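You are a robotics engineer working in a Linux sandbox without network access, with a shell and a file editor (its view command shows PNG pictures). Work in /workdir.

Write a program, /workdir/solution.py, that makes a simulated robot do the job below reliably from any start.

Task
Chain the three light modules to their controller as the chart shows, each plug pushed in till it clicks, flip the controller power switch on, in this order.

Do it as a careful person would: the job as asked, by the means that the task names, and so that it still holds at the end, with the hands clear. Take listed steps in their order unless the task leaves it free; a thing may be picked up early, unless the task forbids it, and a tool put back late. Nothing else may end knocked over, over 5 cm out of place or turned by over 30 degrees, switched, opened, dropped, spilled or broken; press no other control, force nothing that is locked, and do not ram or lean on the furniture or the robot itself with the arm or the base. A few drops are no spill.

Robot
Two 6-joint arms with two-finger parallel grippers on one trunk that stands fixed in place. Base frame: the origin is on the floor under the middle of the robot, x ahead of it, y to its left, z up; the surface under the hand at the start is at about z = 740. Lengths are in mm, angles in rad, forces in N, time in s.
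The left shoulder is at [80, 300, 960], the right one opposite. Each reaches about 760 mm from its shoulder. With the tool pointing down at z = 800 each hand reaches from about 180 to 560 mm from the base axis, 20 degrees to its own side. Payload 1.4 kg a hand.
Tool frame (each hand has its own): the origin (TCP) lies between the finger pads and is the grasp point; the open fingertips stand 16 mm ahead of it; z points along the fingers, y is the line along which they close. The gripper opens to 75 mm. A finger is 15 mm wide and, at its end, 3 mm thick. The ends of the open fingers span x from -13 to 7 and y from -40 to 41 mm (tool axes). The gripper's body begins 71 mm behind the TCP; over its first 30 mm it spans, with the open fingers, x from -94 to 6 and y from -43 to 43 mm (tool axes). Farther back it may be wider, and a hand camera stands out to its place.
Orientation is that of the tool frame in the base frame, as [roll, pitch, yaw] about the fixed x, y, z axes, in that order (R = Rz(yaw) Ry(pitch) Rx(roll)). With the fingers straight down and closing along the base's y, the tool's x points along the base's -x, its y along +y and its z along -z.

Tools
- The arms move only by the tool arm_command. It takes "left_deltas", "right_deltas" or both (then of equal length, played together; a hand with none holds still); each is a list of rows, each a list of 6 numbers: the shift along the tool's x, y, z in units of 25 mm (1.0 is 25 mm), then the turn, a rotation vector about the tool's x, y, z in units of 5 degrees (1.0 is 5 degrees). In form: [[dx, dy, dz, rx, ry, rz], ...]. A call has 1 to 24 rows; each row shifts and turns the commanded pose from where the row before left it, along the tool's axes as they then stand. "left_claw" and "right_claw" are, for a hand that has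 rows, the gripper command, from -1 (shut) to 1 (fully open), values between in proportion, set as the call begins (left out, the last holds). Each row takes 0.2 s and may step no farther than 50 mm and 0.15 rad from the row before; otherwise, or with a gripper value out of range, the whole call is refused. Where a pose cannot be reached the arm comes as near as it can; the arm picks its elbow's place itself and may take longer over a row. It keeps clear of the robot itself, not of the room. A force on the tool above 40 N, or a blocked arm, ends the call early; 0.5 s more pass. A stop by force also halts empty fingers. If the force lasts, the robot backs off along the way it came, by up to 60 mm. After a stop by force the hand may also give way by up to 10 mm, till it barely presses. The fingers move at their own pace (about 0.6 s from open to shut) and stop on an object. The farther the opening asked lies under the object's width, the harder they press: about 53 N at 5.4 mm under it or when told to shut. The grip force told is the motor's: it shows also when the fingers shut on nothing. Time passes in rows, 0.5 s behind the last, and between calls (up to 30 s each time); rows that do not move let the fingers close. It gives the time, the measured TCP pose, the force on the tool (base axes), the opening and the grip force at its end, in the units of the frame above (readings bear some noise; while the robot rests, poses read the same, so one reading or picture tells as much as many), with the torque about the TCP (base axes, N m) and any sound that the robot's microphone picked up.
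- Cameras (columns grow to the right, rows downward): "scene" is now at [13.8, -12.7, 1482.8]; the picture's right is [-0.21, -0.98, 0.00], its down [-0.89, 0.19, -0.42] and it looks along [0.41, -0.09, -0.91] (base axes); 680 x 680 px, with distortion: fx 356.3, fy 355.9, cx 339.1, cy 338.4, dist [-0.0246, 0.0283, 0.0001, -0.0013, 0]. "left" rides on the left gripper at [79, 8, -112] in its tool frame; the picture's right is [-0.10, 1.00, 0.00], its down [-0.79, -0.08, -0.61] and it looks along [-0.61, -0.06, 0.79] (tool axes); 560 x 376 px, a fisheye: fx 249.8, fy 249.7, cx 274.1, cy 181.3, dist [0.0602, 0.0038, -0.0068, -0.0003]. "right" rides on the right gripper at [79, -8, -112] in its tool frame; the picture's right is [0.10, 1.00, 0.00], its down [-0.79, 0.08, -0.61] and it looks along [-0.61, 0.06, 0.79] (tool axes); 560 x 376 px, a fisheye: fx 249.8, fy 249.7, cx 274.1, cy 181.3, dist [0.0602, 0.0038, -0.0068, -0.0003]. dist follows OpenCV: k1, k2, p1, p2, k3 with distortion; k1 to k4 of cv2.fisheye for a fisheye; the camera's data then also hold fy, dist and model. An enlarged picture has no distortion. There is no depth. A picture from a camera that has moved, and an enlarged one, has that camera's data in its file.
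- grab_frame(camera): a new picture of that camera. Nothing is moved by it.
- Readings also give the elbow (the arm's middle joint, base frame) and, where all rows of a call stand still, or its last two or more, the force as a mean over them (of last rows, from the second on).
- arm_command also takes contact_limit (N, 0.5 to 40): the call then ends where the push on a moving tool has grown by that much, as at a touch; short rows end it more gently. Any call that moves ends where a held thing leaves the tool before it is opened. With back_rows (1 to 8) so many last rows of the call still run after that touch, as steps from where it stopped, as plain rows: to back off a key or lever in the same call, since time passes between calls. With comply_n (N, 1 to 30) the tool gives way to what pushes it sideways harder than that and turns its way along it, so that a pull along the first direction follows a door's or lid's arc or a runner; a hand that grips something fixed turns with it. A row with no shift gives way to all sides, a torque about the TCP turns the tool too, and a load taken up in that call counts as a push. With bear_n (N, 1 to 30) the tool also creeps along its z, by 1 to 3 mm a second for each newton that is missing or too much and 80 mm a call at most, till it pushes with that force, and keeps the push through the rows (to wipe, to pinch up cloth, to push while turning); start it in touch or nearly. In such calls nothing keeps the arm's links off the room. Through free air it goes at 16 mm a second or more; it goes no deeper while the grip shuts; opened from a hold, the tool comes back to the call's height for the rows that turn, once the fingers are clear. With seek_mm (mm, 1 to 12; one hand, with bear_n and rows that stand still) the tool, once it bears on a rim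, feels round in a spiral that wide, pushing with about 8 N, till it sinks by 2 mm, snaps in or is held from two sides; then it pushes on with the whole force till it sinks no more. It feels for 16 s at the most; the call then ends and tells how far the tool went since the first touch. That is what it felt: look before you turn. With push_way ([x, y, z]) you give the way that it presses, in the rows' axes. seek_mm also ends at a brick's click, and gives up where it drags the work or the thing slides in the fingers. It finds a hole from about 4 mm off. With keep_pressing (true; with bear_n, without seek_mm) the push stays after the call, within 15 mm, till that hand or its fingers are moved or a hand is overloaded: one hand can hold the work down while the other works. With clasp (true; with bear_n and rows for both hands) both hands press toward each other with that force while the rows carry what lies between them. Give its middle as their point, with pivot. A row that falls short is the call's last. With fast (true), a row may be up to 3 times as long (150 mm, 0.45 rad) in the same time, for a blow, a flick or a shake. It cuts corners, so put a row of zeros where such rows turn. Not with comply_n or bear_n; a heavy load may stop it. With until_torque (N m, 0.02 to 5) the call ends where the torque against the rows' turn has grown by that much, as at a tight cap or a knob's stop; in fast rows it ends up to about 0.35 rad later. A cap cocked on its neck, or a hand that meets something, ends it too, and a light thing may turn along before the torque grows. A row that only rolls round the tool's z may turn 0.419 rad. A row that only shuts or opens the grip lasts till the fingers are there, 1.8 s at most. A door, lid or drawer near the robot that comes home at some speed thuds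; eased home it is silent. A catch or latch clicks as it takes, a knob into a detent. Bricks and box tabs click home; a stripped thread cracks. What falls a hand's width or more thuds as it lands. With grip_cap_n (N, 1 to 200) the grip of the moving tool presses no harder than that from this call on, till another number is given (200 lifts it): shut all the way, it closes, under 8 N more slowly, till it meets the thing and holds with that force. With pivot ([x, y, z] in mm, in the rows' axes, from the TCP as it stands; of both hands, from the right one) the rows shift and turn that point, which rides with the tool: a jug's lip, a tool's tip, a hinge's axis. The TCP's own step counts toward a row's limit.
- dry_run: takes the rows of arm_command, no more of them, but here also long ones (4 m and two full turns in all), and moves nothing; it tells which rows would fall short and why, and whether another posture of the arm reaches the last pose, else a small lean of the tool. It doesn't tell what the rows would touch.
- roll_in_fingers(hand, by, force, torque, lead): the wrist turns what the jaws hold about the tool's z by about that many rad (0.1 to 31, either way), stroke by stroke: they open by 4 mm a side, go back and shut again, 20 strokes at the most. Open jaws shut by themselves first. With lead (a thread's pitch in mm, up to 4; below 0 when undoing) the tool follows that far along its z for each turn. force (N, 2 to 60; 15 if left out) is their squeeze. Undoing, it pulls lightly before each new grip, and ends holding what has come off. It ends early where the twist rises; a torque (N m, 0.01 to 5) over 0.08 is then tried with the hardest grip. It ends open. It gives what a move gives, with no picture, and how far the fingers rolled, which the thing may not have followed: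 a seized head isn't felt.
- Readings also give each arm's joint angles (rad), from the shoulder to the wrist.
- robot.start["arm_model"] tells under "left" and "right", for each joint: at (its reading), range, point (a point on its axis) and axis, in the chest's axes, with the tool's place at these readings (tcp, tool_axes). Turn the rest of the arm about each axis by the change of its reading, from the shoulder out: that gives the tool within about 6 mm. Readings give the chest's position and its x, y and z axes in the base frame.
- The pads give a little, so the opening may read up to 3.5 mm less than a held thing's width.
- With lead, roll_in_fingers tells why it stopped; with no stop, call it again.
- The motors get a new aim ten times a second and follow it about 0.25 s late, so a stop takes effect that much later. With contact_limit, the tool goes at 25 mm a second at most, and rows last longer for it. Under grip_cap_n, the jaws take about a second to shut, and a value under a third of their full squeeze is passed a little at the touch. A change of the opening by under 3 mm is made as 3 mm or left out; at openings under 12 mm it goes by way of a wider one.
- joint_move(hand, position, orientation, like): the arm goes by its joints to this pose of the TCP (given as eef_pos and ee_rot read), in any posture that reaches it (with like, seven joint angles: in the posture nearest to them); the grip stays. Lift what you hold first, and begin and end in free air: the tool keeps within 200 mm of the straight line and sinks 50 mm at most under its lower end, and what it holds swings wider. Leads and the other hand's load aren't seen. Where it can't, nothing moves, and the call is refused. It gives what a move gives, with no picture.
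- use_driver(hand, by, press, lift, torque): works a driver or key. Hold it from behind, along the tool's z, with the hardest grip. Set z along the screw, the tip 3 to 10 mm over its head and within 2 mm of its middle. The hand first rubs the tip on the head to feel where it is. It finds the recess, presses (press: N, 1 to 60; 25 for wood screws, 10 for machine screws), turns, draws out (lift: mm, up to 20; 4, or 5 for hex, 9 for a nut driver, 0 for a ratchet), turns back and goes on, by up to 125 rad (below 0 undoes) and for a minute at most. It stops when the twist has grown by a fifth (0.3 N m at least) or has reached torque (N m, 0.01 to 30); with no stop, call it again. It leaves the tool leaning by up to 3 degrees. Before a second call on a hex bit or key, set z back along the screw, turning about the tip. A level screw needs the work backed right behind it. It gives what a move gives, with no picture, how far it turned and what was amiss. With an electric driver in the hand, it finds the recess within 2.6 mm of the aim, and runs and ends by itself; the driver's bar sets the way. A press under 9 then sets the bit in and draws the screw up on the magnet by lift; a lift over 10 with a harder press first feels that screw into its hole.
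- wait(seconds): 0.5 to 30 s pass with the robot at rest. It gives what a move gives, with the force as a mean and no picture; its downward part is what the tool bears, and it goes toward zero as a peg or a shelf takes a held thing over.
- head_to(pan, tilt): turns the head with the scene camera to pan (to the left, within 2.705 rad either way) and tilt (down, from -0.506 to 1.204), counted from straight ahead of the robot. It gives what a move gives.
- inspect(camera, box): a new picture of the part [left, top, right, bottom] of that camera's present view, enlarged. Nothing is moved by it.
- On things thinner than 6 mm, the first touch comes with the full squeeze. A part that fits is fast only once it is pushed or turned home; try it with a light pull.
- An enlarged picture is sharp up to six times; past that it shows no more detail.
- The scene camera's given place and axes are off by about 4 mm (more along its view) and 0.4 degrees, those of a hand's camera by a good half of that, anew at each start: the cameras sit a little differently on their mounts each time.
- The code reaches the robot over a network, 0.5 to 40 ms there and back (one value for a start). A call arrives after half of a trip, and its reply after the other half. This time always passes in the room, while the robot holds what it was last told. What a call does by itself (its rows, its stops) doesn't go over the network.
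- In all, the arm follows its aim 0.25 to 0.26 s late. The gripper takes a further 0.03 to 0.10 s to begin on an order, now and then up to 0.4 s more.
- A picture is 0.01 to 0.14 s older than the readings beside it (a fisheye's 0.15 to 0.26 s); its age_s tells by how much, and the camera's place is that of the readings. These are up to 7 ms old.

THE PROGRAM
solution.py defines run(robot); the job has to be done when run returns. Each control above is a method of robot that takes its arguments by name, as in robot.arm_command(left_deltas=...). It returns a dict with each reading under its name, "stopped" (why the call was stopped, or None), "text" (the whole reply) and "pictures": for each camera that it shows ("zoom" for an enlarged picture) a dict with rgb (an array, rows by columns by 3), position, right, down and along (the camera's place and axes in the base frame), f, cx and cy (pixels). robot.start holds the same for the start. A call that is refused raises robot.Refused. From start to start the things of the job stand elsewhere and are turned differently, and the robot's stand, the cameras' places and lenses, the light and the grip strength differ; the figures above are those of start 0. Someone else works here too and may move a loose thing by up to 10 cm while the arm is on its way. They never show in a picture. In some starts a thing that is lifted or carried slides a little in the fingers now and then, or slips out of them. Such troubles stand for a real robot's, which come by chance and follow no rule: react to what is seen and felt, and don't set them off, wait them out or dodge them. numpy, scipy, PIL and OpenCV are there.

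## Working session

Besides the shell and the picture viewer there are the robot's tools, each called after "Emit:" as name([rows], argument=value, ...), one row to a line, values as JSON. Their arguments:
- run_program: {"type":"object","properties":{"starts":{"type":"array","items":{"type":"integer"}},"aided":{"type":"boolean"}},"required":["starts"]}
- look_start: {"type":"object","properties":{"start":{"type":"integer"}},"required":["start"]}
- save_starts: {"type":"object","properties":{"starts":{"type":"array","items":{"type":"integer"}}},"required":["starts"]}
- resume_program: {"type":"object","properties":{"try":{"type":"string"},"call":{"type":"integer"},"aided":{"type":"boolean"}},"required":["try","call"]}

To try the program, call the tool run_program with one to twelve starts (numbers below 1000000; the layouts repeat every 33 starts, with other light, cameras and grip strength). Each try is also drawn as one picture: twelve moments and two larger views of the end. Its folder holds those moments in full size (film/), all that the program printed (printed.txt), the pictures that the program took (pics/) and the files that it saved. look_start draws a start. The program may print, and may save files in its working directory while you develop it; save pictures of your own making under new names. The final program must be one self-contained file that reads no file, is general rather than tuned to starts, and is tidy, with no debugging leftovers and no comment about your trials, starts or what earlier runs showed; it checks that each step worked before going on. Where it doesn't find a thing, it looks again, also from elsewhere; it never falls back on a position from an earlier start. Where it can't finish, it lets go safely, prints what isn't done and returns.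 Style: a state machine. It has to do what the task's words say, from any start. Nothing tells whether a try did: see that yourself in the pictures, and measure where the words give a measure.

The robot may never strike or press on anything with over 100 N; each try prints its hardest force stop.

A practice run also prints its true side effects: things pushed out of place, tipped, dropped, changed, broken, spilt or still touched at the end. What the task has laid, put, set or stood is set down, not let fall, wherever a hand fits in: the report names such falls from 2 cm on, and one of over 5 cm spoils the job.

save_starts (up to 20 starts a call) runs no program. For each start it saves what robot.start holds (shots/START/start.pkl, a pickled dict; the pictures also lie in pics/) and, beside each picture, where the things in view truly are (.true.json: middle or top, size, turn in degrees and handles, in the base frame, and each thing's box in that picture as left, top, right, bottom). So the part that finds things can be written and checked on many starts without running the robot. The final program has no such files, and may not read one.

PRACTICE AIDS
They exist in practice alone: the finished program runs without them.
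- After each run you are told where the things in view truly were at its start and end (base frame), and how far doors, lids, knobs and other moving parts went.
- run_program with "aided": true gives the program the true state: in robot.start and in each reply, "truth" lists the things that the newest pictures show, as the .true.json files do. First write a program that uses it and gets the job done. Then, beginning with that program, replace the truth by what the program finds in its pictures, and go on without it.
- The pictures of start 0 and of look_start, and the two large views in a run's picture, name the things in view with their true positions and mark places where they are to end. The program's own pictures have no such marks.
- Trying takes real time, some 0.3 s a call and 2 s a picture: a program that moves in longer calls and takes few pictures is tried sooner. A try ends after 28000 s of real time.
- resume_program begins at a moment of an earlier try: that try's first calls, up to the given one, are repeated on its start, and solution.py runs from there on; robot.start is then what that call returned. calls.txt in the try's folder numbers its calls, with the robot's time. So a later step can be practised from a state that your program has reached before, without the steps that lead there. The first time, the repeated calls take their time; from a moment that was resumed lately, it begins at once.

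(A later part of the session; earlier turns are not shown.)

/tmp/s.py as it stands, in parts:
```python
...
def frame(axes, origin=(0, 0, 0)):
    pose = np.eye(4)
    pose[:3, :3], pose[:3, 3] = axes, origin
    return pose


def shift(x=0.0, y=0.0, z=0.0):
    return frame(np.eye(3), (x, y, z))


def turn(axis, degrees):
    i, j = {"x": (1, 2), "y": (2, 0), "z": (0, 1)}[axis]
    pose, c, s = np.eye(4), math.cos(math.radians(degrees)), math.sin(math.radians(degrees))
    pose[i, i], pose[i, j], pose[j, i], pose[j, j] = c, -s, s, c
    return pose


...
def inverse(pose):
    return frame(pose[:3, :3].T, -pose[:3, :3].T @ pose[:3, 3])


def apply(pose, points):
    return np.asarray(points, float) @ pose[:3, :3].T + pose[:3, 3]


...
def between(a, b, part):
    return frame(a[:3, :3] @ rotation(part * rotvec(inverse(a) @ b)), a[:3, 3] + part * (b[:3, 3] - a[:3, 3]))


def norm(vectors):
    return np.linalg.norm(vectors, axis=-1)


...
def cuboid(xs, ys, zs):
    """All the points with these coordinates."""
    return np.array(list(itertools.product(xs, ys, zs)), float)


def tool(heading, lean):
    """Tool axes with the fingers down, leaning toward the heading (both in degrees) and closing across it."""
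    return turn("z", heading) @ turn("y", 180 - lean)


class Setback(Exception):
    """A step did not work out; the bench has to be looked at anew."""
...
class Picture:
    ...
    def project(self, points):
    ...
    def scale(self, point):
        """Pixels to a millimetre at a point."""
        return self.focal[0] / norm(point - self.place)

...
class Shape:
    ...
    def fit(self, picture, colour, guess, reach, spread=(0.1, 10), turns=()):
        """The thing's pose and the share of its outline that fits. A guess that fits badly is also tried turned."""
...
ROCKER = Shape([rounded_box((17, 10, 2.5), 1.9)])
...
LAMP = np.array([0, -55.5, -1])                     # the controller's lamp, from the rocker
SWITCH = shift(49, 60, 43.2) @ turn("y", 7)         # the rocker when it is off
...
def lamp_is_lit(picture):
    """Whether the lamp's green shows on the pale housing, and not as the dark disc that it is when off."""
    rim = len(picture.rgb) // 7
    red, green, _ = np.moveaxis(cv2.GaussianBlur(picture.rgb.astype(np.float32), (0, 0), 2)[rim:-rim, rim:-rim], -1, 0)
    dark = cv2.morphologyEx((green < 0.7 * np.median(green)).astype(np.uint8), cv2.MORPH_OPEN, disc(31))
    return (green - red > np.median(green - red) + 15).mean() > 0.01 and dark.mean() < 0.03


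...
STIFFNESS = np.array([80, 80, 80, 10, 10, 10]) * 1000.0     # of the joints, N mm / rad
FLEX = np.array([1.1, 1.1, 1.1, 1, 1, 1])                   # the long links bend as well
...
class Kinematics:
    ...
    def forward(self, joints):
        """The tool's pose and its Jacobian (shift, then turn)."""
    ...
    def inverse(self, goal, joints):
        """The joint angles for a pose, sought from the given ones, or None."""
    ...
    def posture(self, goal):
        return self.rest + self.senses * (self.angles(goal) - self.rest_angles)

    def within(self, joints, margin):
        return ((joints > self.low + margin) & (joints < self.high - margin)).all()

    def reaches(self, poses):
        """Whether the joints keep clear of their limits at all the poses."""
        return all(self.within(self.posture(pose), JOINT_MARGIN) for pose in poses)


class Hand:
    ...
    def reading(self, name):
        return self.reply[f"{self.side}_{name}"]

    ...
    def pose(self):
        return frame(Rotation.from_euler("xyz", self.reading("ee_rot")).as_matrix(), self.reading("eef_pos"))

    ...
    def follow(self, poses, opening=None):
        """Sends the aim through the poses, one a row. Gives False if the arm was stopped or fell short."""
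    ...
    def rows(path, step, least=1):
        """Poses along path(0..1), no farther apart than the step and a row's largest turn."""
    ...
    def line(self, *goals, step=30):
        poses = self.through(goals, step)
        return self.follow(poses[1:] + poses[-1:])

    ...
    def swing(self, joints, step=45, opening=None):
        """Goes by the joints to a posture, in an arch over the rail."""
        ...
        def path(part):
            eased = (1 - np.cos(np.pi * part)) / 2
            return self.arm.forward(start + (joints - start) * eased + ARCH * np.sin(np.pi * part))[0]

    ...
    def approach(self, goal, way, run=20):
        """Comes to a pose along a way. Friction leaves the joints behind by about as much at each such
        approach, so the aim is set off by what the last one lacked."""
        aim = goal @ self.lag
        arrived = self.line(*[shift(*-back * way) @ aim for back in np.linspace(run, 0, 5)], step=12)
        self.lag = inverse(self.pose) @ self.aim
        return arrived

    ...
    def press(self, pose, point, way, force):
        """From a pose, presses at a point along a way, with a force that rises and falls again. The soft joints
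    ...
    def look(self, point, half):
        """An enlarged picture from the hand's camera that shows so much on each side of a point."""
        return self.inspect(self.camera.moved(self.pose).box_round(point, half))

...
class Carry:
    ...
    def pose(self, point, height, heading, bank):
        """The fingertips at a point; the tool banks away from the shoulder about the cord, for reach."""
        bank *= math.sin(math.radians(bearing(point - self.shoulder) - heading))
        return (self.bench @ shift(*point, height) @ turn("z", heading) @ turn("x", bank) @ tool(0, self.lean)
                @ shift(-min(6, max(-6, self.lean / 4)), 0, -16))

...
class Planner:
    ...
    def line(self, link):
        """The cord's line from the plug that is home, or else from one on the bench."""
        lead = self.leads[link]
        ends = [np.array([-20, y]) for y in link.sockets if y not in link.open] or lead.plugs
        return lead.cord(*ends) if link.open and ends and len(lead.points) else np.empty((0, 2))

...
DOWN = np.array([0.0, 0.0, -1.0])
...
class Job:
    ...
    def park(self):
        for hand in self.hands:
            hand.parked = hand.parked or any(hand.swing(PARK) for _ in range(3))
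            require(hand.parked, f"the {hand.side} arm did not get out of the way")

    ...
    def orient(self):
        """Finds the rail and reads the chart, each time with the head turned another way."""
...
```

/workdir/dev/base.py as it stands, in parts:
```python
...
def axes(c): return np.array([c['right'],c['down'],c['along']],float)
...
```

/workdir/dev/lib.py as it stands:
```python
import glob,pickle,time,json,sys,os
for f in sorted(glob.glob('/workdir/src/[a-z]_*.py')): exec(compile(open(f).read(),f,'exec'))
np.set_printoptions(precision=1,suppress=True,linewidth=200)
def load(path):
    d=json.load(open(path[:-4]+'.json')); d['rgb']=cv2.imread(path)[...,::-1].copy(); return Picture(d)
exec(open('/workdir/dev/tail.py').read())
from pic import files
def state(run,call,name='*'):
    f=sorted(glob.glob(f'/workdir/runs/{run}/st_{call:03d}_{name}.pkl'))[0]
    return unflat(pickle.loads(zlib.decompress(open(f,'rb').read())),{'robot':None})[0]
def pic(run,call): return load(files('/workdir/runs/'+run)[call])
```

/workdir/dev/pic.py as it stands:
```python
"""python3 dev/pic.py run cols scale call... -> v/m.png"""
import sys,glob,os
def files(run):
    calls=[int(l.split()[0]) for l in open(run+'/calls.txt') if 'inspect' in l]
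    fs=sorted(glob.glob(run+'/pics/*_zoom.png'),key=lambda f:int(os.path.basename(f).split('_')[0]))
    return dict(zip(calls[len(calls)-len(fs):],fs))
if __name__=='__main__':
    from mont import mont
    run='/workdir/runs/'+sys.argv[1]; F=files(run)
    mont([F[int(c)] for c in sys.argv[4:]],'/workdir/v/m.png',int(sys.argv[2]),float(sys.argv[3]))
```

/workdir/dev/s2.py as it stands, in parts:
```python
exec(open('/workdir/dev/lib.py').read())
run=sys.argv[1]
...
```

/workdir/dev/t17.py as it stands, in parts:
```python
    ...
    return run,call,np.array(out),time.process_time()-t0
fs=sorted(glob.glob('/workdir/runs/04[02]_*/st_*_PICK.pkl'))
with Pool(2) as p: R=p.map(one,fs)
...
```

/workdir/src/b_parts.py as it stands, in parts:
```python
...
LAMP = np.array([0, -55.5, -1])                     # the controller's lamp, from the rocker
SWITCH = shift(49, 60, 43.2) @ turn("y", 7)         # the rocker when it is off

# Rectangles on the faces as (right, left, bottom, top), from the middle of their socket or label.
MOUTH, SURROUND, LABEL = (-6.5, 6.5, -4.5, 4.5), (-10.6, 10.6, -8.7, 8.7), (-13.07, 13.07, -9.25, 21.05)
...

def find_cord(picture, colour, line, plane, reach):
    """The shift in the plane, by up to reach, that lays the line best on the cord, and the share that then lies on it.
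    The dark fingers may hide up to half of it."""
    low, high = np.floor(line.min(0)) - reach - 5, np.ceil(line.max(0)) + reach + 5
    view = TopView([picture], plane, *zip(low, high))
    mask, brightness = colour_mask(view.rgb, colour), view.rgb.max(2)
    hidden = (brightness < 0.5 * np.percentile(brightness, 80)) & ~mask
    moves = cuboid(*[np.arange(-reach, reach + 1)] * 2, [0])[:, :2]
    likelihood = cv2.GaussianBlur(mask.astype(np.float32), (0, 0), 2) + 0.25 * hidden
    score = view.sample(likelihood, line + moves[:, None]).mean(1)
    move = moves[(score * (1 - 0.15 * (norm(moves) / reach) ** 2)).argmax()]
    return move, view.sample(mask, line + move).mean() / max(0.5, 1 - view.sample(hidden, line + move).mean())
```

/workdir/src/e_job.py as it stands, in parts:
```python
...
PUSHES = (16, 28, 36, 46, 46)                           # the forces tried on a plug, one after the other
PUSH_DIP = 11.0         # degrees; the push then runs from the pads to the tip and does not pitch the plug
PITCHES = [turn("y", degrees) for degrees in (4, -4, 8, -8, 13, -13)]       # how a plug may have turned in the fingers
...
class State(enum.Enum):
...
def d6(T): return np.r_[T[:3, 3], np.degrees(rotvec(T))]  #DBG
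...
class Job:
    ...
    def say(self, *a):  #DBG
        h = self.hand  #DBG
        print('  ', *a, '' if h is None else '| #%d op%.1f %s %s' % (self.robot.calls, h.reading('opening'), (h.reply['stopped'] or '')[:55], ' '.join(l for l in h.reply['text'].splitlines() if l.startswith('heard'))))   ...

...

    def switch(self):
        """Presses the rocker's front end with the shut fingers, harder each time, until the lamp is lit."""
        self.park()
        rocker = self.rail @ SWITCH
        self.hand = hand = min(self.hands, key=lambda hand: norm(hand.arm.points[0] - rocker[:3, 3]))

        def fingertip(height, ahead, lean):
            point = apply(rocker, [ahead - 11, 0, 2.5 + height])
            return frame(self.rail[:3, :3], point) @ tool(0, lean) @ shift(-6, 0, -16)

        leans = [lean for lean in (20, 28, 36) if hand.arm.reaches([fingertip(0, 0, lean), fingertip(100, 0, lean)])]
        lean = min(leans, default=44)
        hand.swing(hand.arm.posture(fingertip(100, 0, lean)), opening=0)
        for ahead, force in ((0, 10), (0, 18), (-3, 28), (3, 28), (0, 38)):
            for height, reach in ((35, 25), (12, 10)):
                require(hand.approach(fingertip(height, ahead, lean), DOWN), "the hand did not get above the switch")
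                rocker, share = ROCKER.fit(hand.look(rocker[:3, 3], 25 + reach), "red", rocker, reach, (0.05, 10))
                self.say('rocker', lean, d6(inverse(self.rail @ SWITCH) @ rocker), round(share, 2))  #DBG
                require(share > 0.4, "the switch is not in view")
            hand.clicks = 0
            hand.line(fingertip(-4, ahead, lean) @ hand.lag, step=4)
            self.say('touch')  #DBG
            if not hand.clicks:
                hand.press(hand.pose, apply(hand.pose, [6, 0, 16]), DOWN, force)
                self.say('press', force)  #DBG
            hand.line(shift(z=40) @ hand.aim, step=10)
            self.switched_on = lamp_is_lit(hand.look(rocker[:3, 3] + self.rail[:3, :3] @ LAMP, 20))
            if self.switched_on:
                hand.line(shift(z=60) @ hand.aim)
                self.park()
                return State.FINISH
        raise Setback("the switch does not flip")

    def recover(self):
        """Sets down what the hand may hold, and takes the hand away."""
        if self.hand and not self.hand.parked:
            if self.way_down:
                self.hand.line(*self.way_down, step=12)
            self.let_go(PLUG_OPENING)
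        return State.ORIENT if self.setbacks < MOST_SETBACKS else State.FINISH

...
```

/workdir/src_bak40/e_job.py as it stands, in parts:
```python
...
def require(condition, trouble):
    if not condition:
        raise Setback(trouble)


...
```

```bash
cd /workdir && cat > dev/x58.py <<'EOF'
def experiment(job):
    self=job
    job.orient(); job.park()
    rocker = self.rail @ SWITCH
    self.hand = hand = min(self.hands, key=lambda hand: norm(hand.arm.points[0] - rocker[:3, 3]))
    def fingertip(height, ahead, lean):
        point = apply(rocker, [ahead - 11, 0, 2.5 + height])
        return frame(self.rail[:3, :3], point) @ tool(0, lean) @ shift(-6, 0, -16)
    def peak(pose, point, way, force):
        offset = hand.pose @ inverse(hand.arm.forward(hand.joints)[0])
        joints = hand.arm.inverse(inverse(offset) @ pose, hand.joints)
        wrench = force * np.r_[way, np.cross(point - pose[:3, 3], way)]
        bend = hand.arm.forward(joints)[1].T @ wrench * FLEX / STIFFNESS
        k = next((part for part in np.arange(1, 0, -0.05) if hand.arm.within(joints + part * bend, 0)), 0)
        bend *= k
        arrive = hand.rows(lambda part: between(hand.aim, pose, part), 45)
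        rise = hand.rows(lambda part: offset @ hand.arm.forward(joints + part * bend)[0], 45, least=5)
        hand.follow(arrive + rise + rise[-1:] * 3)
        print('    k %.2f'%k, 'bend', np.round(bend,2).tolist(), 'F', hand.reading('force'), 'q lag', np.round(joints+bend-hand.joints,2).tolist())
        self.say('peak', force)
        where()
        if not hand.reply['stopped']: hand.follow(rise[-2::-1] + [pose])
    def where():
        r, share = ROCKER.fit(hand.look(rocker[:3, 3], 35), "red", rocker, 12, (0.05, 10))
        print('    tip', apply(inverse(r), apply(hand.pose,[6,0,16])), 'lean %.1f'%np.degrees(np.arctan2(hand.pose[0,2],-hand.pose[2,2])), 'share %.2f'%share)
    lean=28
    hand.swing(hand.arm.posture(fingertip(100, 0, lean)), opening=0)
    for ahead, force in ((0, 18), (0, 28), (-3, 28), (-3, 38), (-3,46)):
        for height, reach in ((35, 25), (12, 10)):
            hand.approach(fingertip(height, ahead, lean), DOWN)
            rocker, share = ROCKER.fit(hand.look(rocker[:3, 3], 25 + reach), "red", rocker, reach, (0.05, 10))
        hand.clicks = 0
        hand.line(fingertip(-4, ahead, lean) @ hand.lag, step=4)
        self.say('touch', ahead, hand.reading('force')); where()
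        peak(hand.pose, apply(hand.pose, [6, 0, 16]), DOWN, force)
        hand.line(shift(z=40) @ hand.aim, step=10)
        if lamp_is_lit(hand.look(rocker[:3, 3] + self.rail[:3, :3] @ LAMP, 20)): print('LIT'); break
    hand.line(shift(z=60) @ hand.aim)
EOF
./mk exp dev/x58.py
```

```text
1629 solution.py
```

Emit:
run_program(starts=[374,347], aided=true)

```text
start 374: the program ran to its end; ended at 49 s after 43 calls; force stops 0; side effects: none; picture: runs/058_start374/film.png
truly, at the start (base frame, mm): yellow patch lead middle [370.0, -114.0, 743.0]; yellow plug middle [333.0, -15.0, 747.0], turned -7.0 degrees; yellow plug middle [432.0, -27.0, 747.0], turned -7.0 degrees; blue patch lead middle [437.0, -258.0, 743.0]; blue plug middle [448.0, -364.0, 747.0], turned 158.0 degrees; blue plug middle [355.0, -325.0, 747.0], turned 158.0 degrees; red patch lead middle [381.0, 39.0, 743.0]; red plug middle [323.0, 132.0, 747.0], turned -1.0 degrees; red plug middle [423.0, 131.0, 747.0], turned -1.0 degrees; controller power switch middle [555.0, 170.0, 819.0], turned to -7.0 degrees (shut -7.0, open 7.0)
truly, at the end (base frame, mm): yellow patch lead middle [370.0, -114.0, 743.0]; yellow plug middle [333.0, -15.0, 747.0], turned -7.0 degrees; yellow plug middle [432.0, -27.0, 747.0], turned -7.0 degrees; blue patch lead middle [437.0, -258.0, 743.0]; blue plug middle [448.0, -364.0, 747.0], turned 158.0 degrees; blue plug middle [355.0, -325.0, 747.0], turned 158.0 degrees; red patch lead middle [381.0, 39.0, 743.0]; red plug middle [323.0, 132.0, 747.0], turned -1.0 degrees; red plug middle [423.0, 131.0, 747.0], turned -1.0 degrees; controller power switch middle [555.0, 170.0, 819.0], turned to 7.0 degrees (shut -7.0, open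 7.0); wiring chart middle [795.0, -81.0, 873.0], turned -96.0 degrees
truly, parts that move: controller power switch turns from -7 (shut) to 7 (open) degrees: -7 at the start, -7 to 7 on the way, 7 at the end

start 347: the program ran to its end; ended at 25 s after 21 calls; force stops 0; side effects: none; picture: runs/058_start347/film.png
truly, at the start (base frame, mm): yellow patch lead middle [396.0, -158.0, 745.0]; yellow plug middle [356.0, -61.0, 747.0], turned -8.0 degrees; yellow plug middle [458.0, -69.0, 747.0], turned -6.0 degrees; blue patch lead middle [383.0, -196.0, 745.0]; blue plug middle [454.0, -273.0, 747.0], turned -164.0 degrees; blue plug middle [369.0, -298.0, 747.0], turned -159.0 degrees; red patch lead middle [367.0, 29.0, 743.0]; red plug middle [324.0, 126.0, 747.0], turned -5.0 degrees; red plug middle [424.0, 118.0, 747.0], turned -5.0 degrees; controller power switch middle [555.0, 220.0, 819.0], turned to -7.0 degrees (shut -7.0, open 7.0); wiring chart middle [817.0, -146.0, 873.0], turned -92.0 degrees
truly, at the end (base frame, mm): yellow patch lead middle [396.0, -158.0, 745.0]; yellow plug middle [356.0, -61.0, 747.0], turned -8.0 degrees; yellow plug middle [458.0, -69.0, 747.0], turned -6.0 degrees; blue patch lead middle [383.0, -196.0, 745.0]; blue plug middle [454.0, -273.0, 747.0], turned -164.0 degrees; blue plug middle [369.0, -298.0, 747.0], turned -159.0 degrees; red patch lead middle [367.0, 29.0, 743.0]; red plug middle [324.0, 126.0, 747.0], turned -5.0 degrees; red plug middle [424.0, 118.0, 747.0], turned -5.0 degrees; controller power switch middle [555.0, 220.0, 819.0], turned to 7.0 degrees (shut -7.0, open 7.0)
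truly, parts that move: controller power switch turns from -7 (shut) to 7 (open) degrees: -7 at the start, -7 to 7 on the way, 7 at the end
```

```bash
cd /workdir && cat runs/058_start374/printed.txt runs/058_start347/printed.txt | cut -c1-220
```

```text
   touch 0 [0.8, 0.9, 3.7] | #14 op0.0  
    tip [-8.6 -0.   3.7] lean 28.4 share 0.91
    k 1.00 bend [0.0, 0.12, 0.08, 0.14, -0.02, 0.0] F [1.8, -1.0, 19.1] q lag [0.0, 0.12, 0.07, 0.13, -0.02, 0.0]
   peak 18 | #16 op0.0  
    tip [-8.4 -0.2  4.1] lean 27.4 share 0.91
   touch 0 [0.2, 0.6, 3.0] | #25 op0.0  
    tip [-9.2 -0.6  3.7] lean 28.8 share 0.91
    k 1.00 bend [0.0, 0.19, 0.12, 0.22, -0.03, -0.0] F [1.5, 0.0, 26.8] q lag [0.0, 0.17, 0.11, 0.21, -0.02, 0.0]
   peak 28 | #27 op0.0  
    tip [-15.3  -0.7   3.3] lean 26.6 share 0.57
   touch -3 [-2.1, 1.7, 4.0] | #36 op0.0  
    tip [-13.    0.1   3.7] lean 28.7 share 0.88
    k 1.00 bend [0.0, 0.19, 0.12, 0.21, -0.03, -0.0] F [2.0, -0.6, 27.4] q lag [0.0, 0.17, 0.11, 0.21, -0.03, 0.0]
   peak 28 | #38 op0.0  heard: click
    tip [-20.2   0.1   5.4] lean 26.3 share 0.33
LIT
                                                                                                                                                                                                                            
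   touch 0 [0.5, 1.2, 5.9] | #14 op0.0  
    tip [-9.5  1.6  5.8] lean 27.9 share 0.88
    k 1.00 bend [0.0, 0.12, 0.08, 0.13, -0.01, 0.0] F [1.3, -0.4, 18.0] q lag [0.0, 0.12, 0.06, 0.14, -0.01, 0.0]
   peak 18 | #16 op0.0  heard: click
    tip [-9.6  1.3  6.7] lean 27.0 share 0.82
LIT
                                                                                                                                                                                                                            
```

```bash
cd /workdir/dev && grep inspect ../runs/058_start374/calls.txt | awk '{print $1}' | tr '\n' ' '; python3 pic.py 058_start374 3 0.7 15 26 37 17 28 39
```

```text
5 6 7 8 11 13 15 17 20 22 24 26 28 31 33 35 37 39 42 
```

View /workdir/v/m.png

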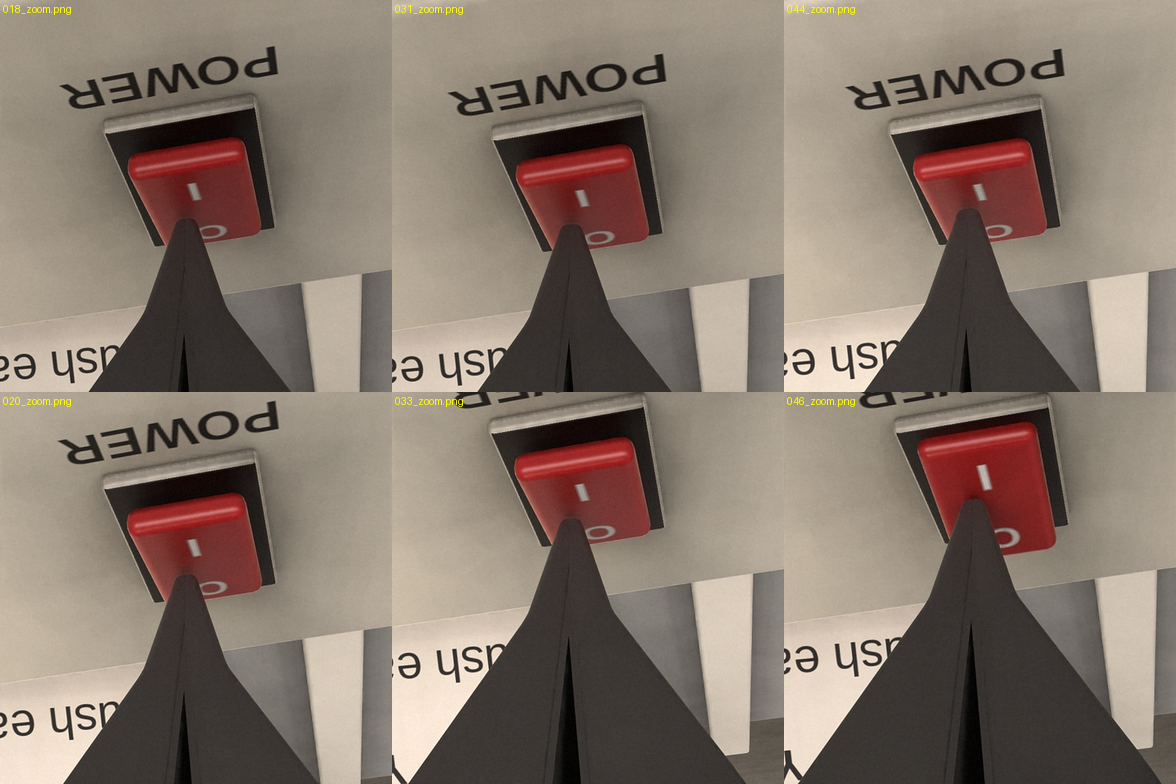

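```bash
cd /workdir/dev && cat > s3.py <<'EOF'
exec(open('/workdir/dev/lib.py').read())
import re
ims=[]
for d in sorted(glob.glob('/workdir/runs/04[02]_*'))+['/workdir/runs/058_start374','/workdir/runs/058_start347']:
    run=os.path.basename(d)
    if run.startswith('058'): 
        c=15; S=json.load(open(sorted(glob.glob(d+'/pics/000_left.json'))[0])) if glob.glob(d+'/pics/000_left.json') else None
        print(run,glob.glob(d+'/pics/000*'))
        continue
    f=sorted(glob.glob(d+'/st_*_SWITCH.pkl'))[0]; c0=int(os.path.basename(f)[3:6]); job=state(run,c0,'SWITCH')
    F=files(d); cs=[c for c in F if c>c0][:2]; h=job.hands[0]
    rocker=job.rail@SWITCH
    for c,r in zip(cs,(25,10)):
        p=pic(run,c); rocker,share=ROCKER.fit(p,'red',rocker,r,(0.05,10))
    T=frame(p.axes.T,p.place)@inverse(frame(h.camera.axes.T,h.camera.place))
    im=p.rgb.copy(); tip=apply(T,[6,0,16]); u,v=p.project(tip)
    cv2.circle(im,(int(u),int(v)),4,(0,255,0),-1); cv2.putText(im,run[-3:]+' %.1f px/mm'%p.scale(tip),(5,30),0,1,(0,0,0),2)
    ims.append(cv2.resize(im,None,fx=.5,fy=.5,interpolation=cv2.INTER_AREA))
cv2.imwrite('/workdir/v/m.png',np.vstack([np.hstack(ims[i:i+5]) for i in range(0,20,5)])[...,::-1])
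EOF
python3 s3.py
```

```text
058_start374 ['/workdir/runs/058_start374/pics/000_scene.png', '/workdir/runs/058_start374/pics/000_left.json', '/workdir/runs/058_start374/pics/000_left.png', '/workdir/runs/058_start374/pics/000_scene.json', '/workdir/runs/058_start374/pics/000_right.png', '/workdir/runs/058_start374/pics/000_right.json']
058_start347 ['/workdir/runs/058_start347/pics/000_scene.png', '/workdir/runs/058_start347/pics/000_left.json', '/workdir/runs/058_start347/pics/000_left.png', '/workdir/runs/058_start347/pics/000_scene.json', '/workdir/runs/058_start347/pics/000_right.png', '/workdir/runs/058_start347/pics/000_right.json']
```

View /workdir/v/m.png

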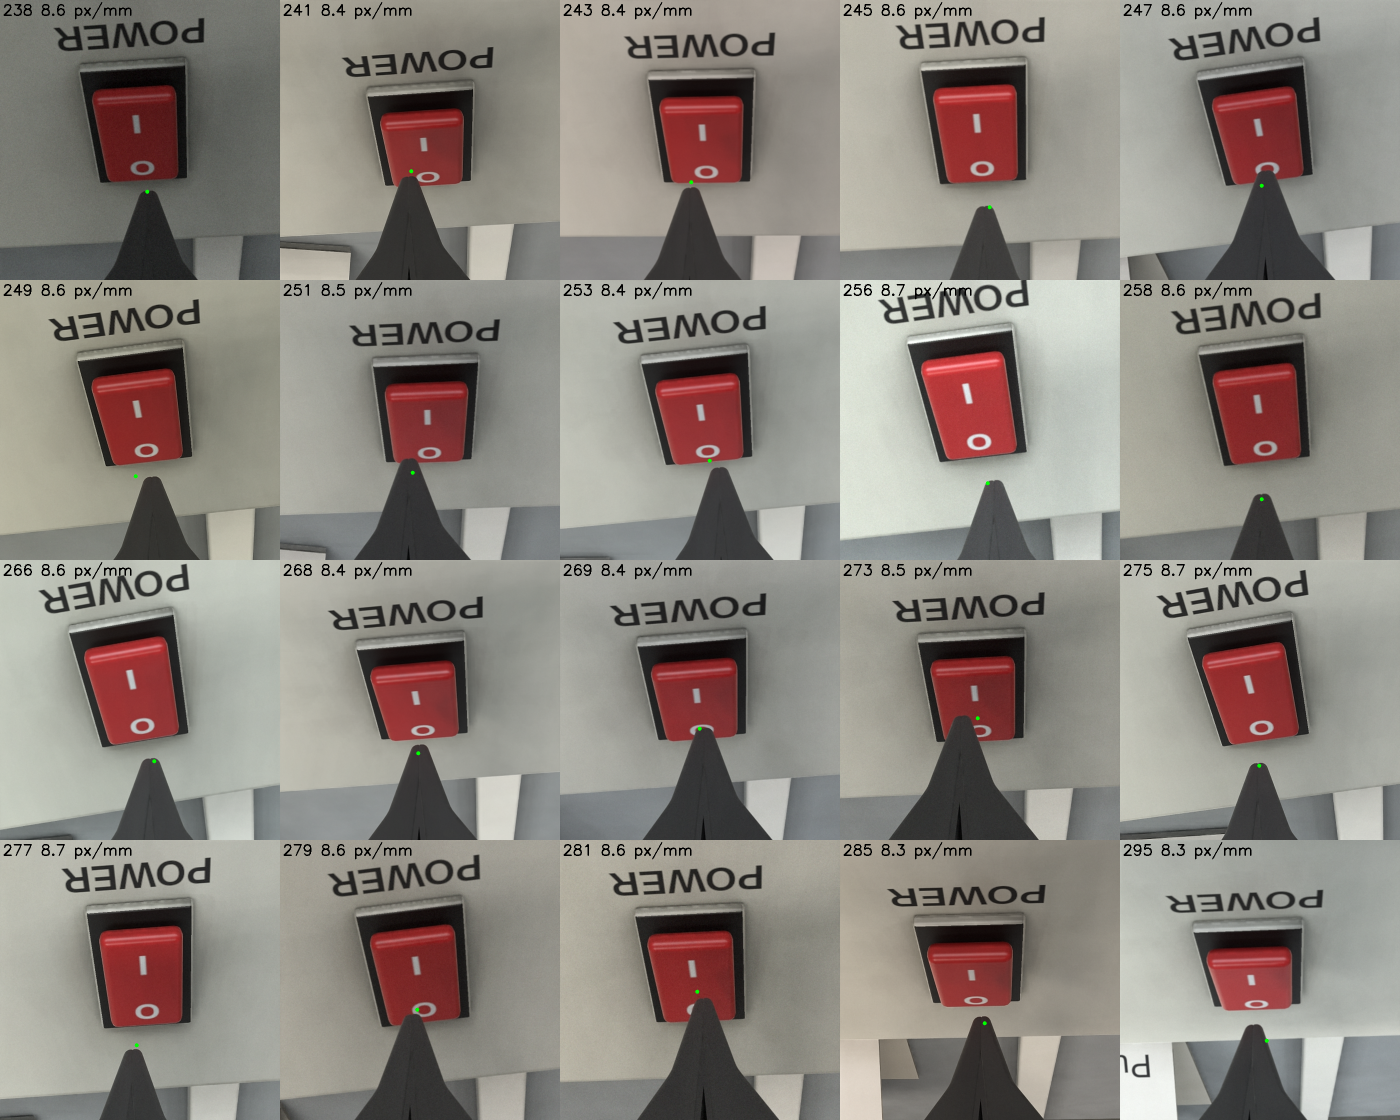

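```bash
cd /workdir && python3 - <<'EOF'
import re
p='src/b_parts.py'; s=open(p).read()
s=s.replace('''SWITCH = shift(49, 60, 43.2) @ turn("y", 7)         # the rocker when it is off
''','''SWITCH = shift(49, 60, 43.2) @ turn("y", 7)         # the rocker when it is off
ON_END = np.array([-12, 0, 2.5])                    # where the rocker is pressed, from its middle
''')
s=s.replace('''def find_cord(picture''','''def touched_spot(picture, guess):
    """The point of the rocker's top on which the dark fingertip stands, or None if it hides none of it."""
    rocker, share = ROCKER.fit(picture, "red", guess, 12, (0.02, 10))
    top = cuboid(np.arange(-15, 15, 0.5), np.arange(-8, 8.1, 0.5), ON_END[2:])
    red = ndimage.map_coordinates(picture.rgb[..., 0], picture.project(apply(rocker, top)).T[::-1], order=1)
    hidden = top[red < 0.6 * np.percentile(red, 80)]
    touched_spot.last = rocker, share, hidden  #DBG
    return hidden[hidden[:, 0] < hidden[:, 0].min() + 1].mean(0) if share > 0.5 and len(hidden) > 20 else None


def find_cord(picture''')
open(p,'w').write(s)
p='src/e_job.py'; s=open(p).read()
a=s.index('    def switch(self):'); b=s.index('    def recover(self):')
s=s[:a]+'''    def switch(self):
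        """Presses the rocker's front end with the shut fingers, harder each time, until the lamp is lit.
        After a press in vain, the aim is set off by how far the fingertip is seen to stand from that end."""
        self.park()
        rocker, aim = self.rail @ SWITCH, ON_END
        aim = aim + getattr(self, 'bias', 0)  #DBG
        self.hand = hand = min(self.hands, key=lambda hand: norm(hand.arm.points[0] - rocker[:3, 3]))

        def fingertip(height, lean):
            return frame(self.rail[:3, :3], apply(rocker, aim + [0, 0, height])) @ tool(0, lean) @ shift(-6, 0, -16)

        leans = [lean for lean in (20, 28, 36) if hand.arm.reaches([fingertip(0, lean), fingertip(100, lean)])]
        lean = min(leans, default=44)
        hand.swing(hand.arm.posture(fingertip(100, lean)), opening=0)
        for force in PRESSES:
            for height, reach in ((35, 25), (12, 10)):
                require(hand.approach(fingertip(height, lean), DOWN), "the hand did not get above the switch")
                rocker, share = ROCKER.fit(hand.look(rocker[:3, 3], 25 + reach), "red", rocker, reach, (0.05, 10))
                self.say('rocker', lean, d6(inverse(self.rail @ SWITCH) @ rocker), round(share, 2)) if share < .9 else 0  #DBG
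                require(share > 0.4, "the switch is not in view")
            hand.clicks = 0
            hand.line(fingertip(-4, lean) @ hand.lag, step=4)
            if not hand.clicks:
                hand.press(hand.pose, apply(hand.pose, [6, 0, 16]), DOWN, force)
                self.say('press', force, 'lean', lean, 'aim', aim)  #DBG
            if not hand.clicks and not hand.reply["stopped"]:
                spot = touched_spot(hand.look(rocker[:3, 3], 35), rocker)
                self.say('spot', spot, round(touched_spot.last[1], 2), 'model', apply(inverse(touched_spot.last[0]), apply(hand.pose, [6, 0, 16])))  #DBG
                aim = aim if spot is None else aim + np.clip(0.8 * (ON_END - spot), -6, 6)
            hand.line(shift(z=40) @ hand.aim, step=10)
            self.switched_on = lamp_is_lit(hand.look(rocker[:3, 3] + self.rail[:3, :3] @ LAMP, 20))
            if self.switched_on:
                hand.line(shift(z=60) @ hand.aim)
                self.park()
                return State.FINISH
        raise Setback("the switch does not flip")

'''+s[b:]
s=s.replace('''PUSH_DIP = 11.0''','''PRESSES = (10, 18, 24, 30, 30, 36)                      # and on the switch
PUSH_DIP = 11.0''')
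open(p,'w').write(s)
EOF
cat > dev/x59.py <<'EOF'
PRESSES=(2,2,2)+PRESSES
def experiment(job):
    job.orient(); job.switch()
EOF
./mk exp dev/x59.py
```

```text
1610 solution.py
```

Emit:
run_program(starts=[374,347,238,247,249,251,273,285,295,281], aided=true)

```text
start 374: the program ran to its end; ended at 63 s after 46 calls; force stops 0; side effects: none; picture: runs/059_start374/film.png
truly, at the start (base frame, mm): yellow patch lead middle [370.0, -114.0, 743.0]; yellow plug middle [333.0, -15.0, 747.0], turned -7.0 degrees; yellow plug middle [432.0, -27.0, 747.0], turned -7.0 degrees; blue patch lead middle [437.0, -258.0, 743.0]; blue plug middle [448.0, -364.0, 747.0], turned 158.0 degrees; blue plug middle [355.0, -325.0, 747.0], turned 158.0 degrees; red patch lead middle [381.0, 39.0, 743.0]; red plug middle [323.0, 132.0, 747.0], turned -1.0 degrees; red plug middle [423.0, 131.0, 747.0], turned -1.0 degrees; controller power switch middle [555.0, 170.0, 819.0], turned to -7.0 degrees (shut -7.0, open 7.0)
truly, at the end (base frame, mm): yellow patch lead middle [370.0, -114.0, 743.0]; yellow plug middle [333.0, -15.0, 747.0], turned -7.0 degrees; yellow plug middle [432.0, -27.0, 747.0], turned -7.0 degrees; blue patch lead middle [437.0, -258.0, 743.0]; blue plug middle [448.0, -364.0, 747.0], turned 158.0 degrees; blue plug middle [355.0, -325.0, 747.0], turned 158.0 degrees; red patch lead middle [381.0, 39.0, 743.0]; red plug middle [323.0, 132.0, 747.0], turned -1.0 degrees; red plug middle [423.0, 131.0, 747.0], turned -1.0 degrees; controller power switch middle [555.0, 170.0, 819.0], turned to 7.0 degrees (shut -7.0, open 7.0)
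truly, parts that move: controller power switch turns from -7 (shut) to 7 (open) degrees: -7 at the start, -7 to 7 on the way, 7 at the end

start 347: the program ran to its end; ended at 57 s after 45 calls; force stops 0; side effects: none; picture: runs/059_start347/film.png
truly, at the start (base frame, mm): yellow patch lead middle [396.0, -158.0, 745.0]; yellow plug middle [356.0, -61.0, 747.0], turned -8.0 degrees; yellow plug middle [458.0, -69.0, 747.0], turned -6.0 degrees; blue patch lead middle [383.0, -196.0, 745.0]; blue plug middle [454.0, -273.0, 747.0], turned -164.0 degrees; blue plug middle [369.0, -298.0, 747.0], turned -159.0 degrees; red patch lead middle [367.0, 29.0, 743.0]; red plug middle [324.0, 126.0, 747.0], turned -5.0 degrees; red plug middle [424.0, 118.0, 747.0], turned -5.0 degrees; controller power switch middle [555.0, 220.0, 819.0], turned to -7.0 degrees (shut -7.0, open 7.0); wiring chart middle [817.0, -146.0, 873.0], turned -92.0 degrees
truly, at the end (base frame, mm): yellow patch lead middle [396.0, -158.0, 745.0]; yellow plug middle [356.0, -61.0, 747.0], turned -8.0 degrees; yellow plug middle [458.0, -69.0, 747.0], turned -6.0 degrees; blue patch lead middle [383.0, -196.0, 745.0]; blue plug middle [454.0, -273.0, 747.0], turned -164.0 degrees; blue plug middle [369.0, -298.0, 747.0], turned -159.0 degrees; red patch lead middle [367.0, 29.0, 743.0]; red plug middle [324.0, 126.0, 747.0], turned -5.0 degrees; red plug middle [424.0, 118.0, 747.0], turned -5.0 degrees; controller power switch middle [555.0, 220.0, 819.0], turned to 7.0 degrees (shut -7.0, open 7.0)
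truly, parts that move: controller power switch turns from -7 (shut) to 7 (open) degrees: -7 at the start, -7 to 7 on the way, 7 at the end

start 238: the program ran to its end; ended at 60 s after 46 calls; force stops 0; side effects: none; picture: runs/059_start238/film.png
truly, at the start (base frame, mm): yellow patch lead middle [359.0, -55.0, 743.0]; yellow plug middle [329.0, 47.0, 747.0], turned -12.0 degrees; yellow plug middle [427.0, 26.0, 747.0], turned -12.0 degrees; blue patch lead middle [419.0, -300.0, 743.0]; blue plug middle [414.0, -406.0, 747.0], turned 150.0 degrees; blue plug middle [328.0, -355.0, 747.0], turned 150.0 degrees; red patch lead middle [449.0, 139.0, 743.0]; red plug middle [367.0, 207.0, 747.0], turned 23.0 degrees; red plug middle [460.0, 245.0, 747.0], turned 23.0 degrees; controller power switch middle [555.0, 220.0, 819.0], turned to -7.0 degrees (shut -7.0, open 7.0); wiring chart middle [786.0, -180.0, 873.0], turned -100.0 degrees
truly, at the end (base frame, mm): yellow patch lead middle [359.0, -55.0, 743.0]; yellow plug middle [329.0, 47.0, 747.0], turned -12.0 degrees; yellow plug middle [427.0, 26.0, 747.0], turned -12.0 degrees; blue patch lead middle [419.0, -300.0, 743.0]; blue plug middle [414.0, -406.0, 747.0], turned 150.0 degrees; blue plug middle [328.0, -355.0, 747.0], turned 150.0 degrees; red patch lead middle [449.0, 139.0, 743.0]; red plug middle [367.0, 207.0, 747.0], turned 23.0 degrees; red plug middle [460.0, 245.0, 747.0], turned 23.0 degrees; controller power switch middle [555.0, 220.0, 819.0], turned to 7.0 degrees (shut -7.0, open 7.0)
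truly, parts that move: controller power switch turns from -7 (shut) to 7 (open) degrees: -7 at the start, -7 to 7 on the way, 7 at the end

start 247: the program ran to its end; ended at 26 s after 18 calls; force stops 0; side effects: none; picture: runs/059_start247/film.png
truly, at the start (base frame, mm): yellow patch lead middle [429.0, -130.0, 743.0]; yellow plug middle [380.0, -35.0, 747.0], turned 0.0 degrees; yellow plug middle [480.0, -36.0, 747.0], turned -1.0 degrees; blue patch lead middle [392.0, -130.0, 743.0]; blue plug middle [462.0, -210.0, 747.0], turned -167.0 degrees; blue plug middle [365.0, -233.0, 747.0], turned -167.0 degrees; red patch lead middle [442.0, 81.0, 743.0]; red plug middle [349.0, 131.0, 747.0], turned 34.0 degrees; red plug middle [432.0, 187.0, 747.0], turned 34.0 degrees; controller power switch middle [555.0, 270.0, 819.0], turned to -7.0 degrees (shut -7.0, open 7.0)
truly, at the end (base frame, mm): yellow patch lead middle [429.0, -130.0, 743.0]; yellow plug middle [380.0, -35.0, 747.0], turned 0.0 degrees; yellow plug middle [480.0, -36.0, 747.0], turned -1.0 degrees; blue patch lead middle [392.0, -130.0, 743.0]; blue plug middle [462.0, -210.0, 747.0], turned -167.0 degrees; blue plug middle [365.0, -233.0, 747.0], turned -167.0 degrees; red patch lead middle [442.0, 81.0, 743.0]; red plug middle [349.0, 131.0, 747.0], turned 34.0 degrees; red plug middle [432.0, 187.0, 747.0], turned 34.0 degrees; controller power switch middle [555.0, 270.0, 819.0], turned to 7.0 degrees (shut -7.0, open 7.0)
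truly, parts that move: controller power switch turns from -7 (shut) to 7 (open) degrees: -7 at the start, -7 to 7 on the way, 7 at the end

start 249: the program ran to its end; ended at 61 s after 46 calls; force stops 0; side effects: none; picture: runs/059_start249/film.png
truly, at the start (base frame, mm): yellow patch lead middle [392.0, -152.0, 743.0]; yellow plug middle [359.0, -51.0, 747.0], turned -10.0 degrees; yellow plug middle [457.0, -69.0, 747.0], turned -10.0 degrees; blue patch lead middle [381.0, -272.0, 743.0]; blue plug middle [429.0, -367.0, 747.0], turned 179.0 degrees; blue plug middle [329.0, -365.0, 747.0], turned 179.0 degrees; red patch lead middle [411.0, 55.0, 743.0]; red plug middle [337.0, 131.0, 747.0], turned 16.0 degrees; red plug middle [433.0, 159.0, 747.0], turned 16.0 degrees; controller power switch middle [555.0, 220.0, 819.0], turned to -7.0 degrees (shut -7.0, open 7.0); wiring chart middle [800.0, -191.0, 873.0], turned -93.0 degrees
truly, at the end (base frame, mm): yellow patch lead middle [392.0, -152.0, 743.0]; yellow plug middle [359.0, -51.0, 747.0], turned -10.0 degrees; yellow plug middle [457.0, -69.0, 747.0], turned -10.0 degrees; blue patch lead middle [381.0, -272.0, 743.0]; blue plug middle [429.0, -367.0, 747.0], turned 179.0 degrees; blue plug middle [329.0, -365.0, 747.0], turned 179.0 degrees; red patch lead middle [411.0, 55.0, 743.0]; red plug middle [337.0, 131.0, 747.0], turned 16.0 degrees; red plug middle [433.0, 159.0, 747.0], turned 16.0 degrees; controller power switch middle [555.0, 220.0, 819.0], turned to 7.0 degrees (shut -7.0, open 7.0)
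truly, parts that move: controller power switch turns from -7 (shut) to 7 (open) degrees: -7 at the start, -7 to 7 on the way, 7 at the end

start 251: the program ran to its end; ended at 26 s after 18 calls; force stops 0; side effects: none; picture: runs/059_start251/film.png
truly, at the start (base frame, mm): yellow patch lead middle [348.0, -70.0, 743.0]; yellow plug middle [312.0, 30.0, 747.0], turned -8.0 degrees; yellow plug middle [411.0, 15.0, 747.0], turned -8.0 degrees; blue patch lead middle [328.0, -255.0, 743.0]; blue plug middle [412.0, -319.0, 747.0], turned -156.0 degrees; blue plug middle [321.0, -360.0, 747.0], turned -156.0 degrees; red patch lead middle [401.0, 156.0, 743.0]; red plug middle [328.0, 233.0, 747.0], turned 15.0 degrees; red plug middle [425.0, 259.0, 747.0], turned 15.0 degrees; controller power switch middle [555.0, 220.0, 819.0], turned to -7.0 degrees (shut -7.0, open 7.0)
truly, at the end (base frame, mm): yellow patch lead middle [348.0, -70.0, 743.0]; yellow plug middle [312.0, 30.0, 747.0], turned -8.0 degrees; yellow plug middle [411.0, 15.0, 747.0], turned -8.0 degrees; blue patch lead middle [328.0, -255.0, 743.0]; blue plug middle [412.0, -319.0, 747.0], turned -156.0 degrees; blue plug middle [321.0, -360.0, 747.0], turned -156.0 degrees; red patch lead middle [401.0, 156.0, 743.0]; red plug middle [328.0, 233.0, 747.0], turned 15.0 degrees; red plug middle [425.0, 259.0, 747.0], turned 15.0 degrees; controller power switch middle [555.0, 220.0, 819.0], turned to 7.0 degrees (shut -7.0, open 7.0)
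truly, parts that move: controller power switch turns from -7 (shut) to 7 (open) degrees: -7 at the start, -7 to 7 on the way, 7 at the end

start 273: the program ran to its end; ended at 47 s after 36 calls; force stops 0; side effects: none; picture: runs/059_start273/film.png
truly, at the start (base frame, mm): yellow patch lead middle [380.0, -85.0, 743.0]; yellow plug middle [318.0, 2.0, 747.0], turned 8.0 degrees; yellow plug middle [417.0, 15.0, 747.0], turned 8.0 degrees; blue patch lead middle [458.0, -218.0, 743.0]; blue plug middle [464.0, -327.0, 747.0], turned 152.0 degrees; blue plug middle [376.0, -280.0, 747.0], turned 152.0 degrees; red patch lead middle [419.0, 76.0, 743.0]; red plug middle [376.0, 155.0, 747.0], turned 8.0 degrees; red plug middle [475.0, 170.0, 747.0], turned 8.0 degrees; controller power switch middle [555.0, 220.0, 819.0], turned to -7.0 degrees (shut -7.0, open 7.0)
truly, at the end (base frame, mm): yellow patch lead middle [380.0, -85.0, 743.0]; yellow plug middle [318.0, 2.0, 747.0], turned 8.0 degrees; yellow plug middle [417.0, 15.0, 747.0], turned 8.0 degrees; blue patch lead middle [458.0, -218.0, 743.0]; blue plug middle [464.0, -327.0, 747.0], turned 152.0 degrees; blue plug middle [376.0, -280.0, 747.0], turned 152.0 degrees; red patch lead middle [419.0, 76.0, 743.0]; red plug middle [376.0, 155.0, 747.0], turned 8.0 degrees; red plug middle [475.0, 170.0, 747.0], turned 8.0 degrees; controller power switch middle [555.0, 220.0, 819.0], turned to 7.0 degrees (shut -7.0, open 7.0)
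truly, parts that move: controller power switch turns from -7 (shut) to 7 (open) degrees: -7 at the start, -7 to 7 on the way, 7 at the end

start 285: the program ran to its end; ended at 48 s after 36 calls; force stops 0; side effects: none; picture: runs/059_start285/film.png
truly, at the start (base frame, mm): yellow patch lead middle [476.0, -207.0, 745.0]; yellow plug middle [447.0, -114.0, 748.0], turned -14.0 degrees; yellow plug middle [527.0, -114.0, 747.0], turned -2.0 degrees; blue patch lead middle [392.0, -251.0, 744.0]; blue plug middle [445.0, -328.0, 748.0], turned -180.0 degrees; blue plug middle [379.0, -355.0, 747.0], turned -158.0 degrees; red patch lead middle [445.0, 0.0, 743.0]; red plug middle [417.0, 103.0, 747.0], turned -13.0 degrees; red plug middle [515.0, 80.0, 747.0], turned -13.0 degrees; controller power switch middle [605.0, 170.0, 819.0], turned to -7.0 degrees (shut -7.0, open 7.0)
truly, at the end (base frame, mm): yellow patch lead middle [476.0, -207.0, 745.0]; yellow plug middle [447.0, -114.0, 748.0], turned -14.0 degrees; yellow plug middle [527.0, -114.0, 747.0], turned -2.0 degrees; blue patch lead middle [392.0, -251.0, 744.0]; blue plug middle [445.0, -328.0, 748.0], turned -180.0 degrees; blue plug middle [379.0, -355.0, 747.0], turned -158.0 degrees; red patch lead middle [445.0, 0.0, 743.0]; red plug middle [417.0, 103.0, 747.0], turned -13.0 degrees; red plug middle [515.0, 80.0, 747.0], turned -13.0 degrees; controller power switch middle [605.0, 170.0, 819.0], turned to 7.0 degrees (shut -7.0, open 7.0)
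truly, parts that move: controller power switch turns from -7 (shut) to 7 (open) degrees: -7 at the start, -7 to 7 on the way, 7 at the end

start 295: the program ran to its end; ended at 38 s after 27 calls; force stops 0; side effects: none; picture: runs/059_start295/film.png
truly, at the start (base frame, mm): yellow patch lead middle [446.0, -207.0, 744.0]; yellow plug middle [379.0, -125.0, 748.0], turned 11.0 degrees; yellow plug middle [478.0, -105.0, 747.0], turned 10.0 degrees; blue patch lead middle [426.0, -216.0, 744.0]; blue plug middle [482.0, -307.0, 748.0], turned -176.0 degrees; blue plug middle [382.0, -312.0, 747.0], turned -176.0 degrees; red patch lead middle [463.0, 145.0, 743.0]; red plug middle [421.0, 243.0, 747.0], turned -5.0 degrees; red plug middle [521.0, 234.0, 747.0], turned -5.0 degrees; controller power switch middle [605.0, 170.0, 819.0], turned to -7.0 degrees (shut -7.0, open 7.0)
truly, at the end (base frame, mm): yellow patch lead middle [446.0, -207.0, 744.0]; yellow plug middle [379.0, -125.0, 748.0], turned 11.0 degrees; yellow plug middle [478.0, -105.0, 747.0], turned 10.0 degrees; blue patch lead middle [426.0, -216.0, 744.0]; blue plug middle [482.0, -307.0, 748.0], turned -176.0 degrees; blue plug middle [382.0, -312.0, 747.0], turned -176.0 degrees; red patch lead middle [463.0, 145.0, 743.0]; red plug middle [421.0, 243.0, 747.0], turned -5.0 degrees; red plug middle [521.0, 234.0, 747.0], turned -5.0 degrees; controller power switch middle [605.0, 170.0, 819.0], turned to 7.0 degrees (shut -7.0, open 7.0)
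truly, parts that move: controller power switch turns from -7 (shut) to 7 (open) degrees: -7 at the start, -7 to 7 on the way, 7 at the end

start 281: the program ran to its end; ended at 61 s after 46 calls; force stops 0; side effects: none; picture: runs/059_start281/film.png
truly, at the start (base frame, mm): yellow patch lead middle [396.0, -158.0, 745.0]; yellow plug middle [356.0, -61.0, 747.0], turned -8.0 degrees; yellow plug middle [458.0, -69.0, 747.0], turned -6.0 degrees; blue patch lead middle [383.0, -196.0, 745.0]; blue plug middle [454.0, -273.0, 747.0], turned -164.0 degrees; blue plug middle [369.0, -298.0, 747.0], turned -159.0 degrees; red patch lead middle [367.0, 29.0, 743.0]; red plug middle [324.0, 126.0, 747.0], turned -5.0 degrees; red plug middle [424.0, 118.0, 747.0], turned -5.0 degrees; controller power switch middle [555.0, 220.0, 819.0], turned to -7.0 degrees (shut -7.0, open 7.0); wiring chart middle [817.0, -146.0, 873.0], turned -92.0 degrees
truly, at the end (base frame, mm): yellow patch lead middle [396.0, -158.0, 745.0]; yellow plug middle [356.0, -61.0, 747.0], turned -8.0 degrees; yellow plug middle [458.0, -69.0, 747.0], turned -6.0 degrees; blue patch lead middle [383.0, -196.0, 745.0]; blue plug middle [454.0, -273.0, 747.0], turned -164.0 degrees; blue plug middle [369.0, -298.0, 747.0], turned -159.0 degrees; red patch lead middle [367.0, 29.0, 743.0]; red plug middle [324.0, 126.0, 747.0], turned -5.0 degrees; red plug middle [424.0, 118.0, 747.0], turned -5.0 degrees; controller power switch middle [555.0, 220.0, 819.0], turned to 7.0 degrees (shut -7.0, open 7.0)
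truly, parts that move: controller power switch turns from -7 (shut) to 7 (open) degrees: -7 at the start, -7 to 7 on the way, 7 at the end
```

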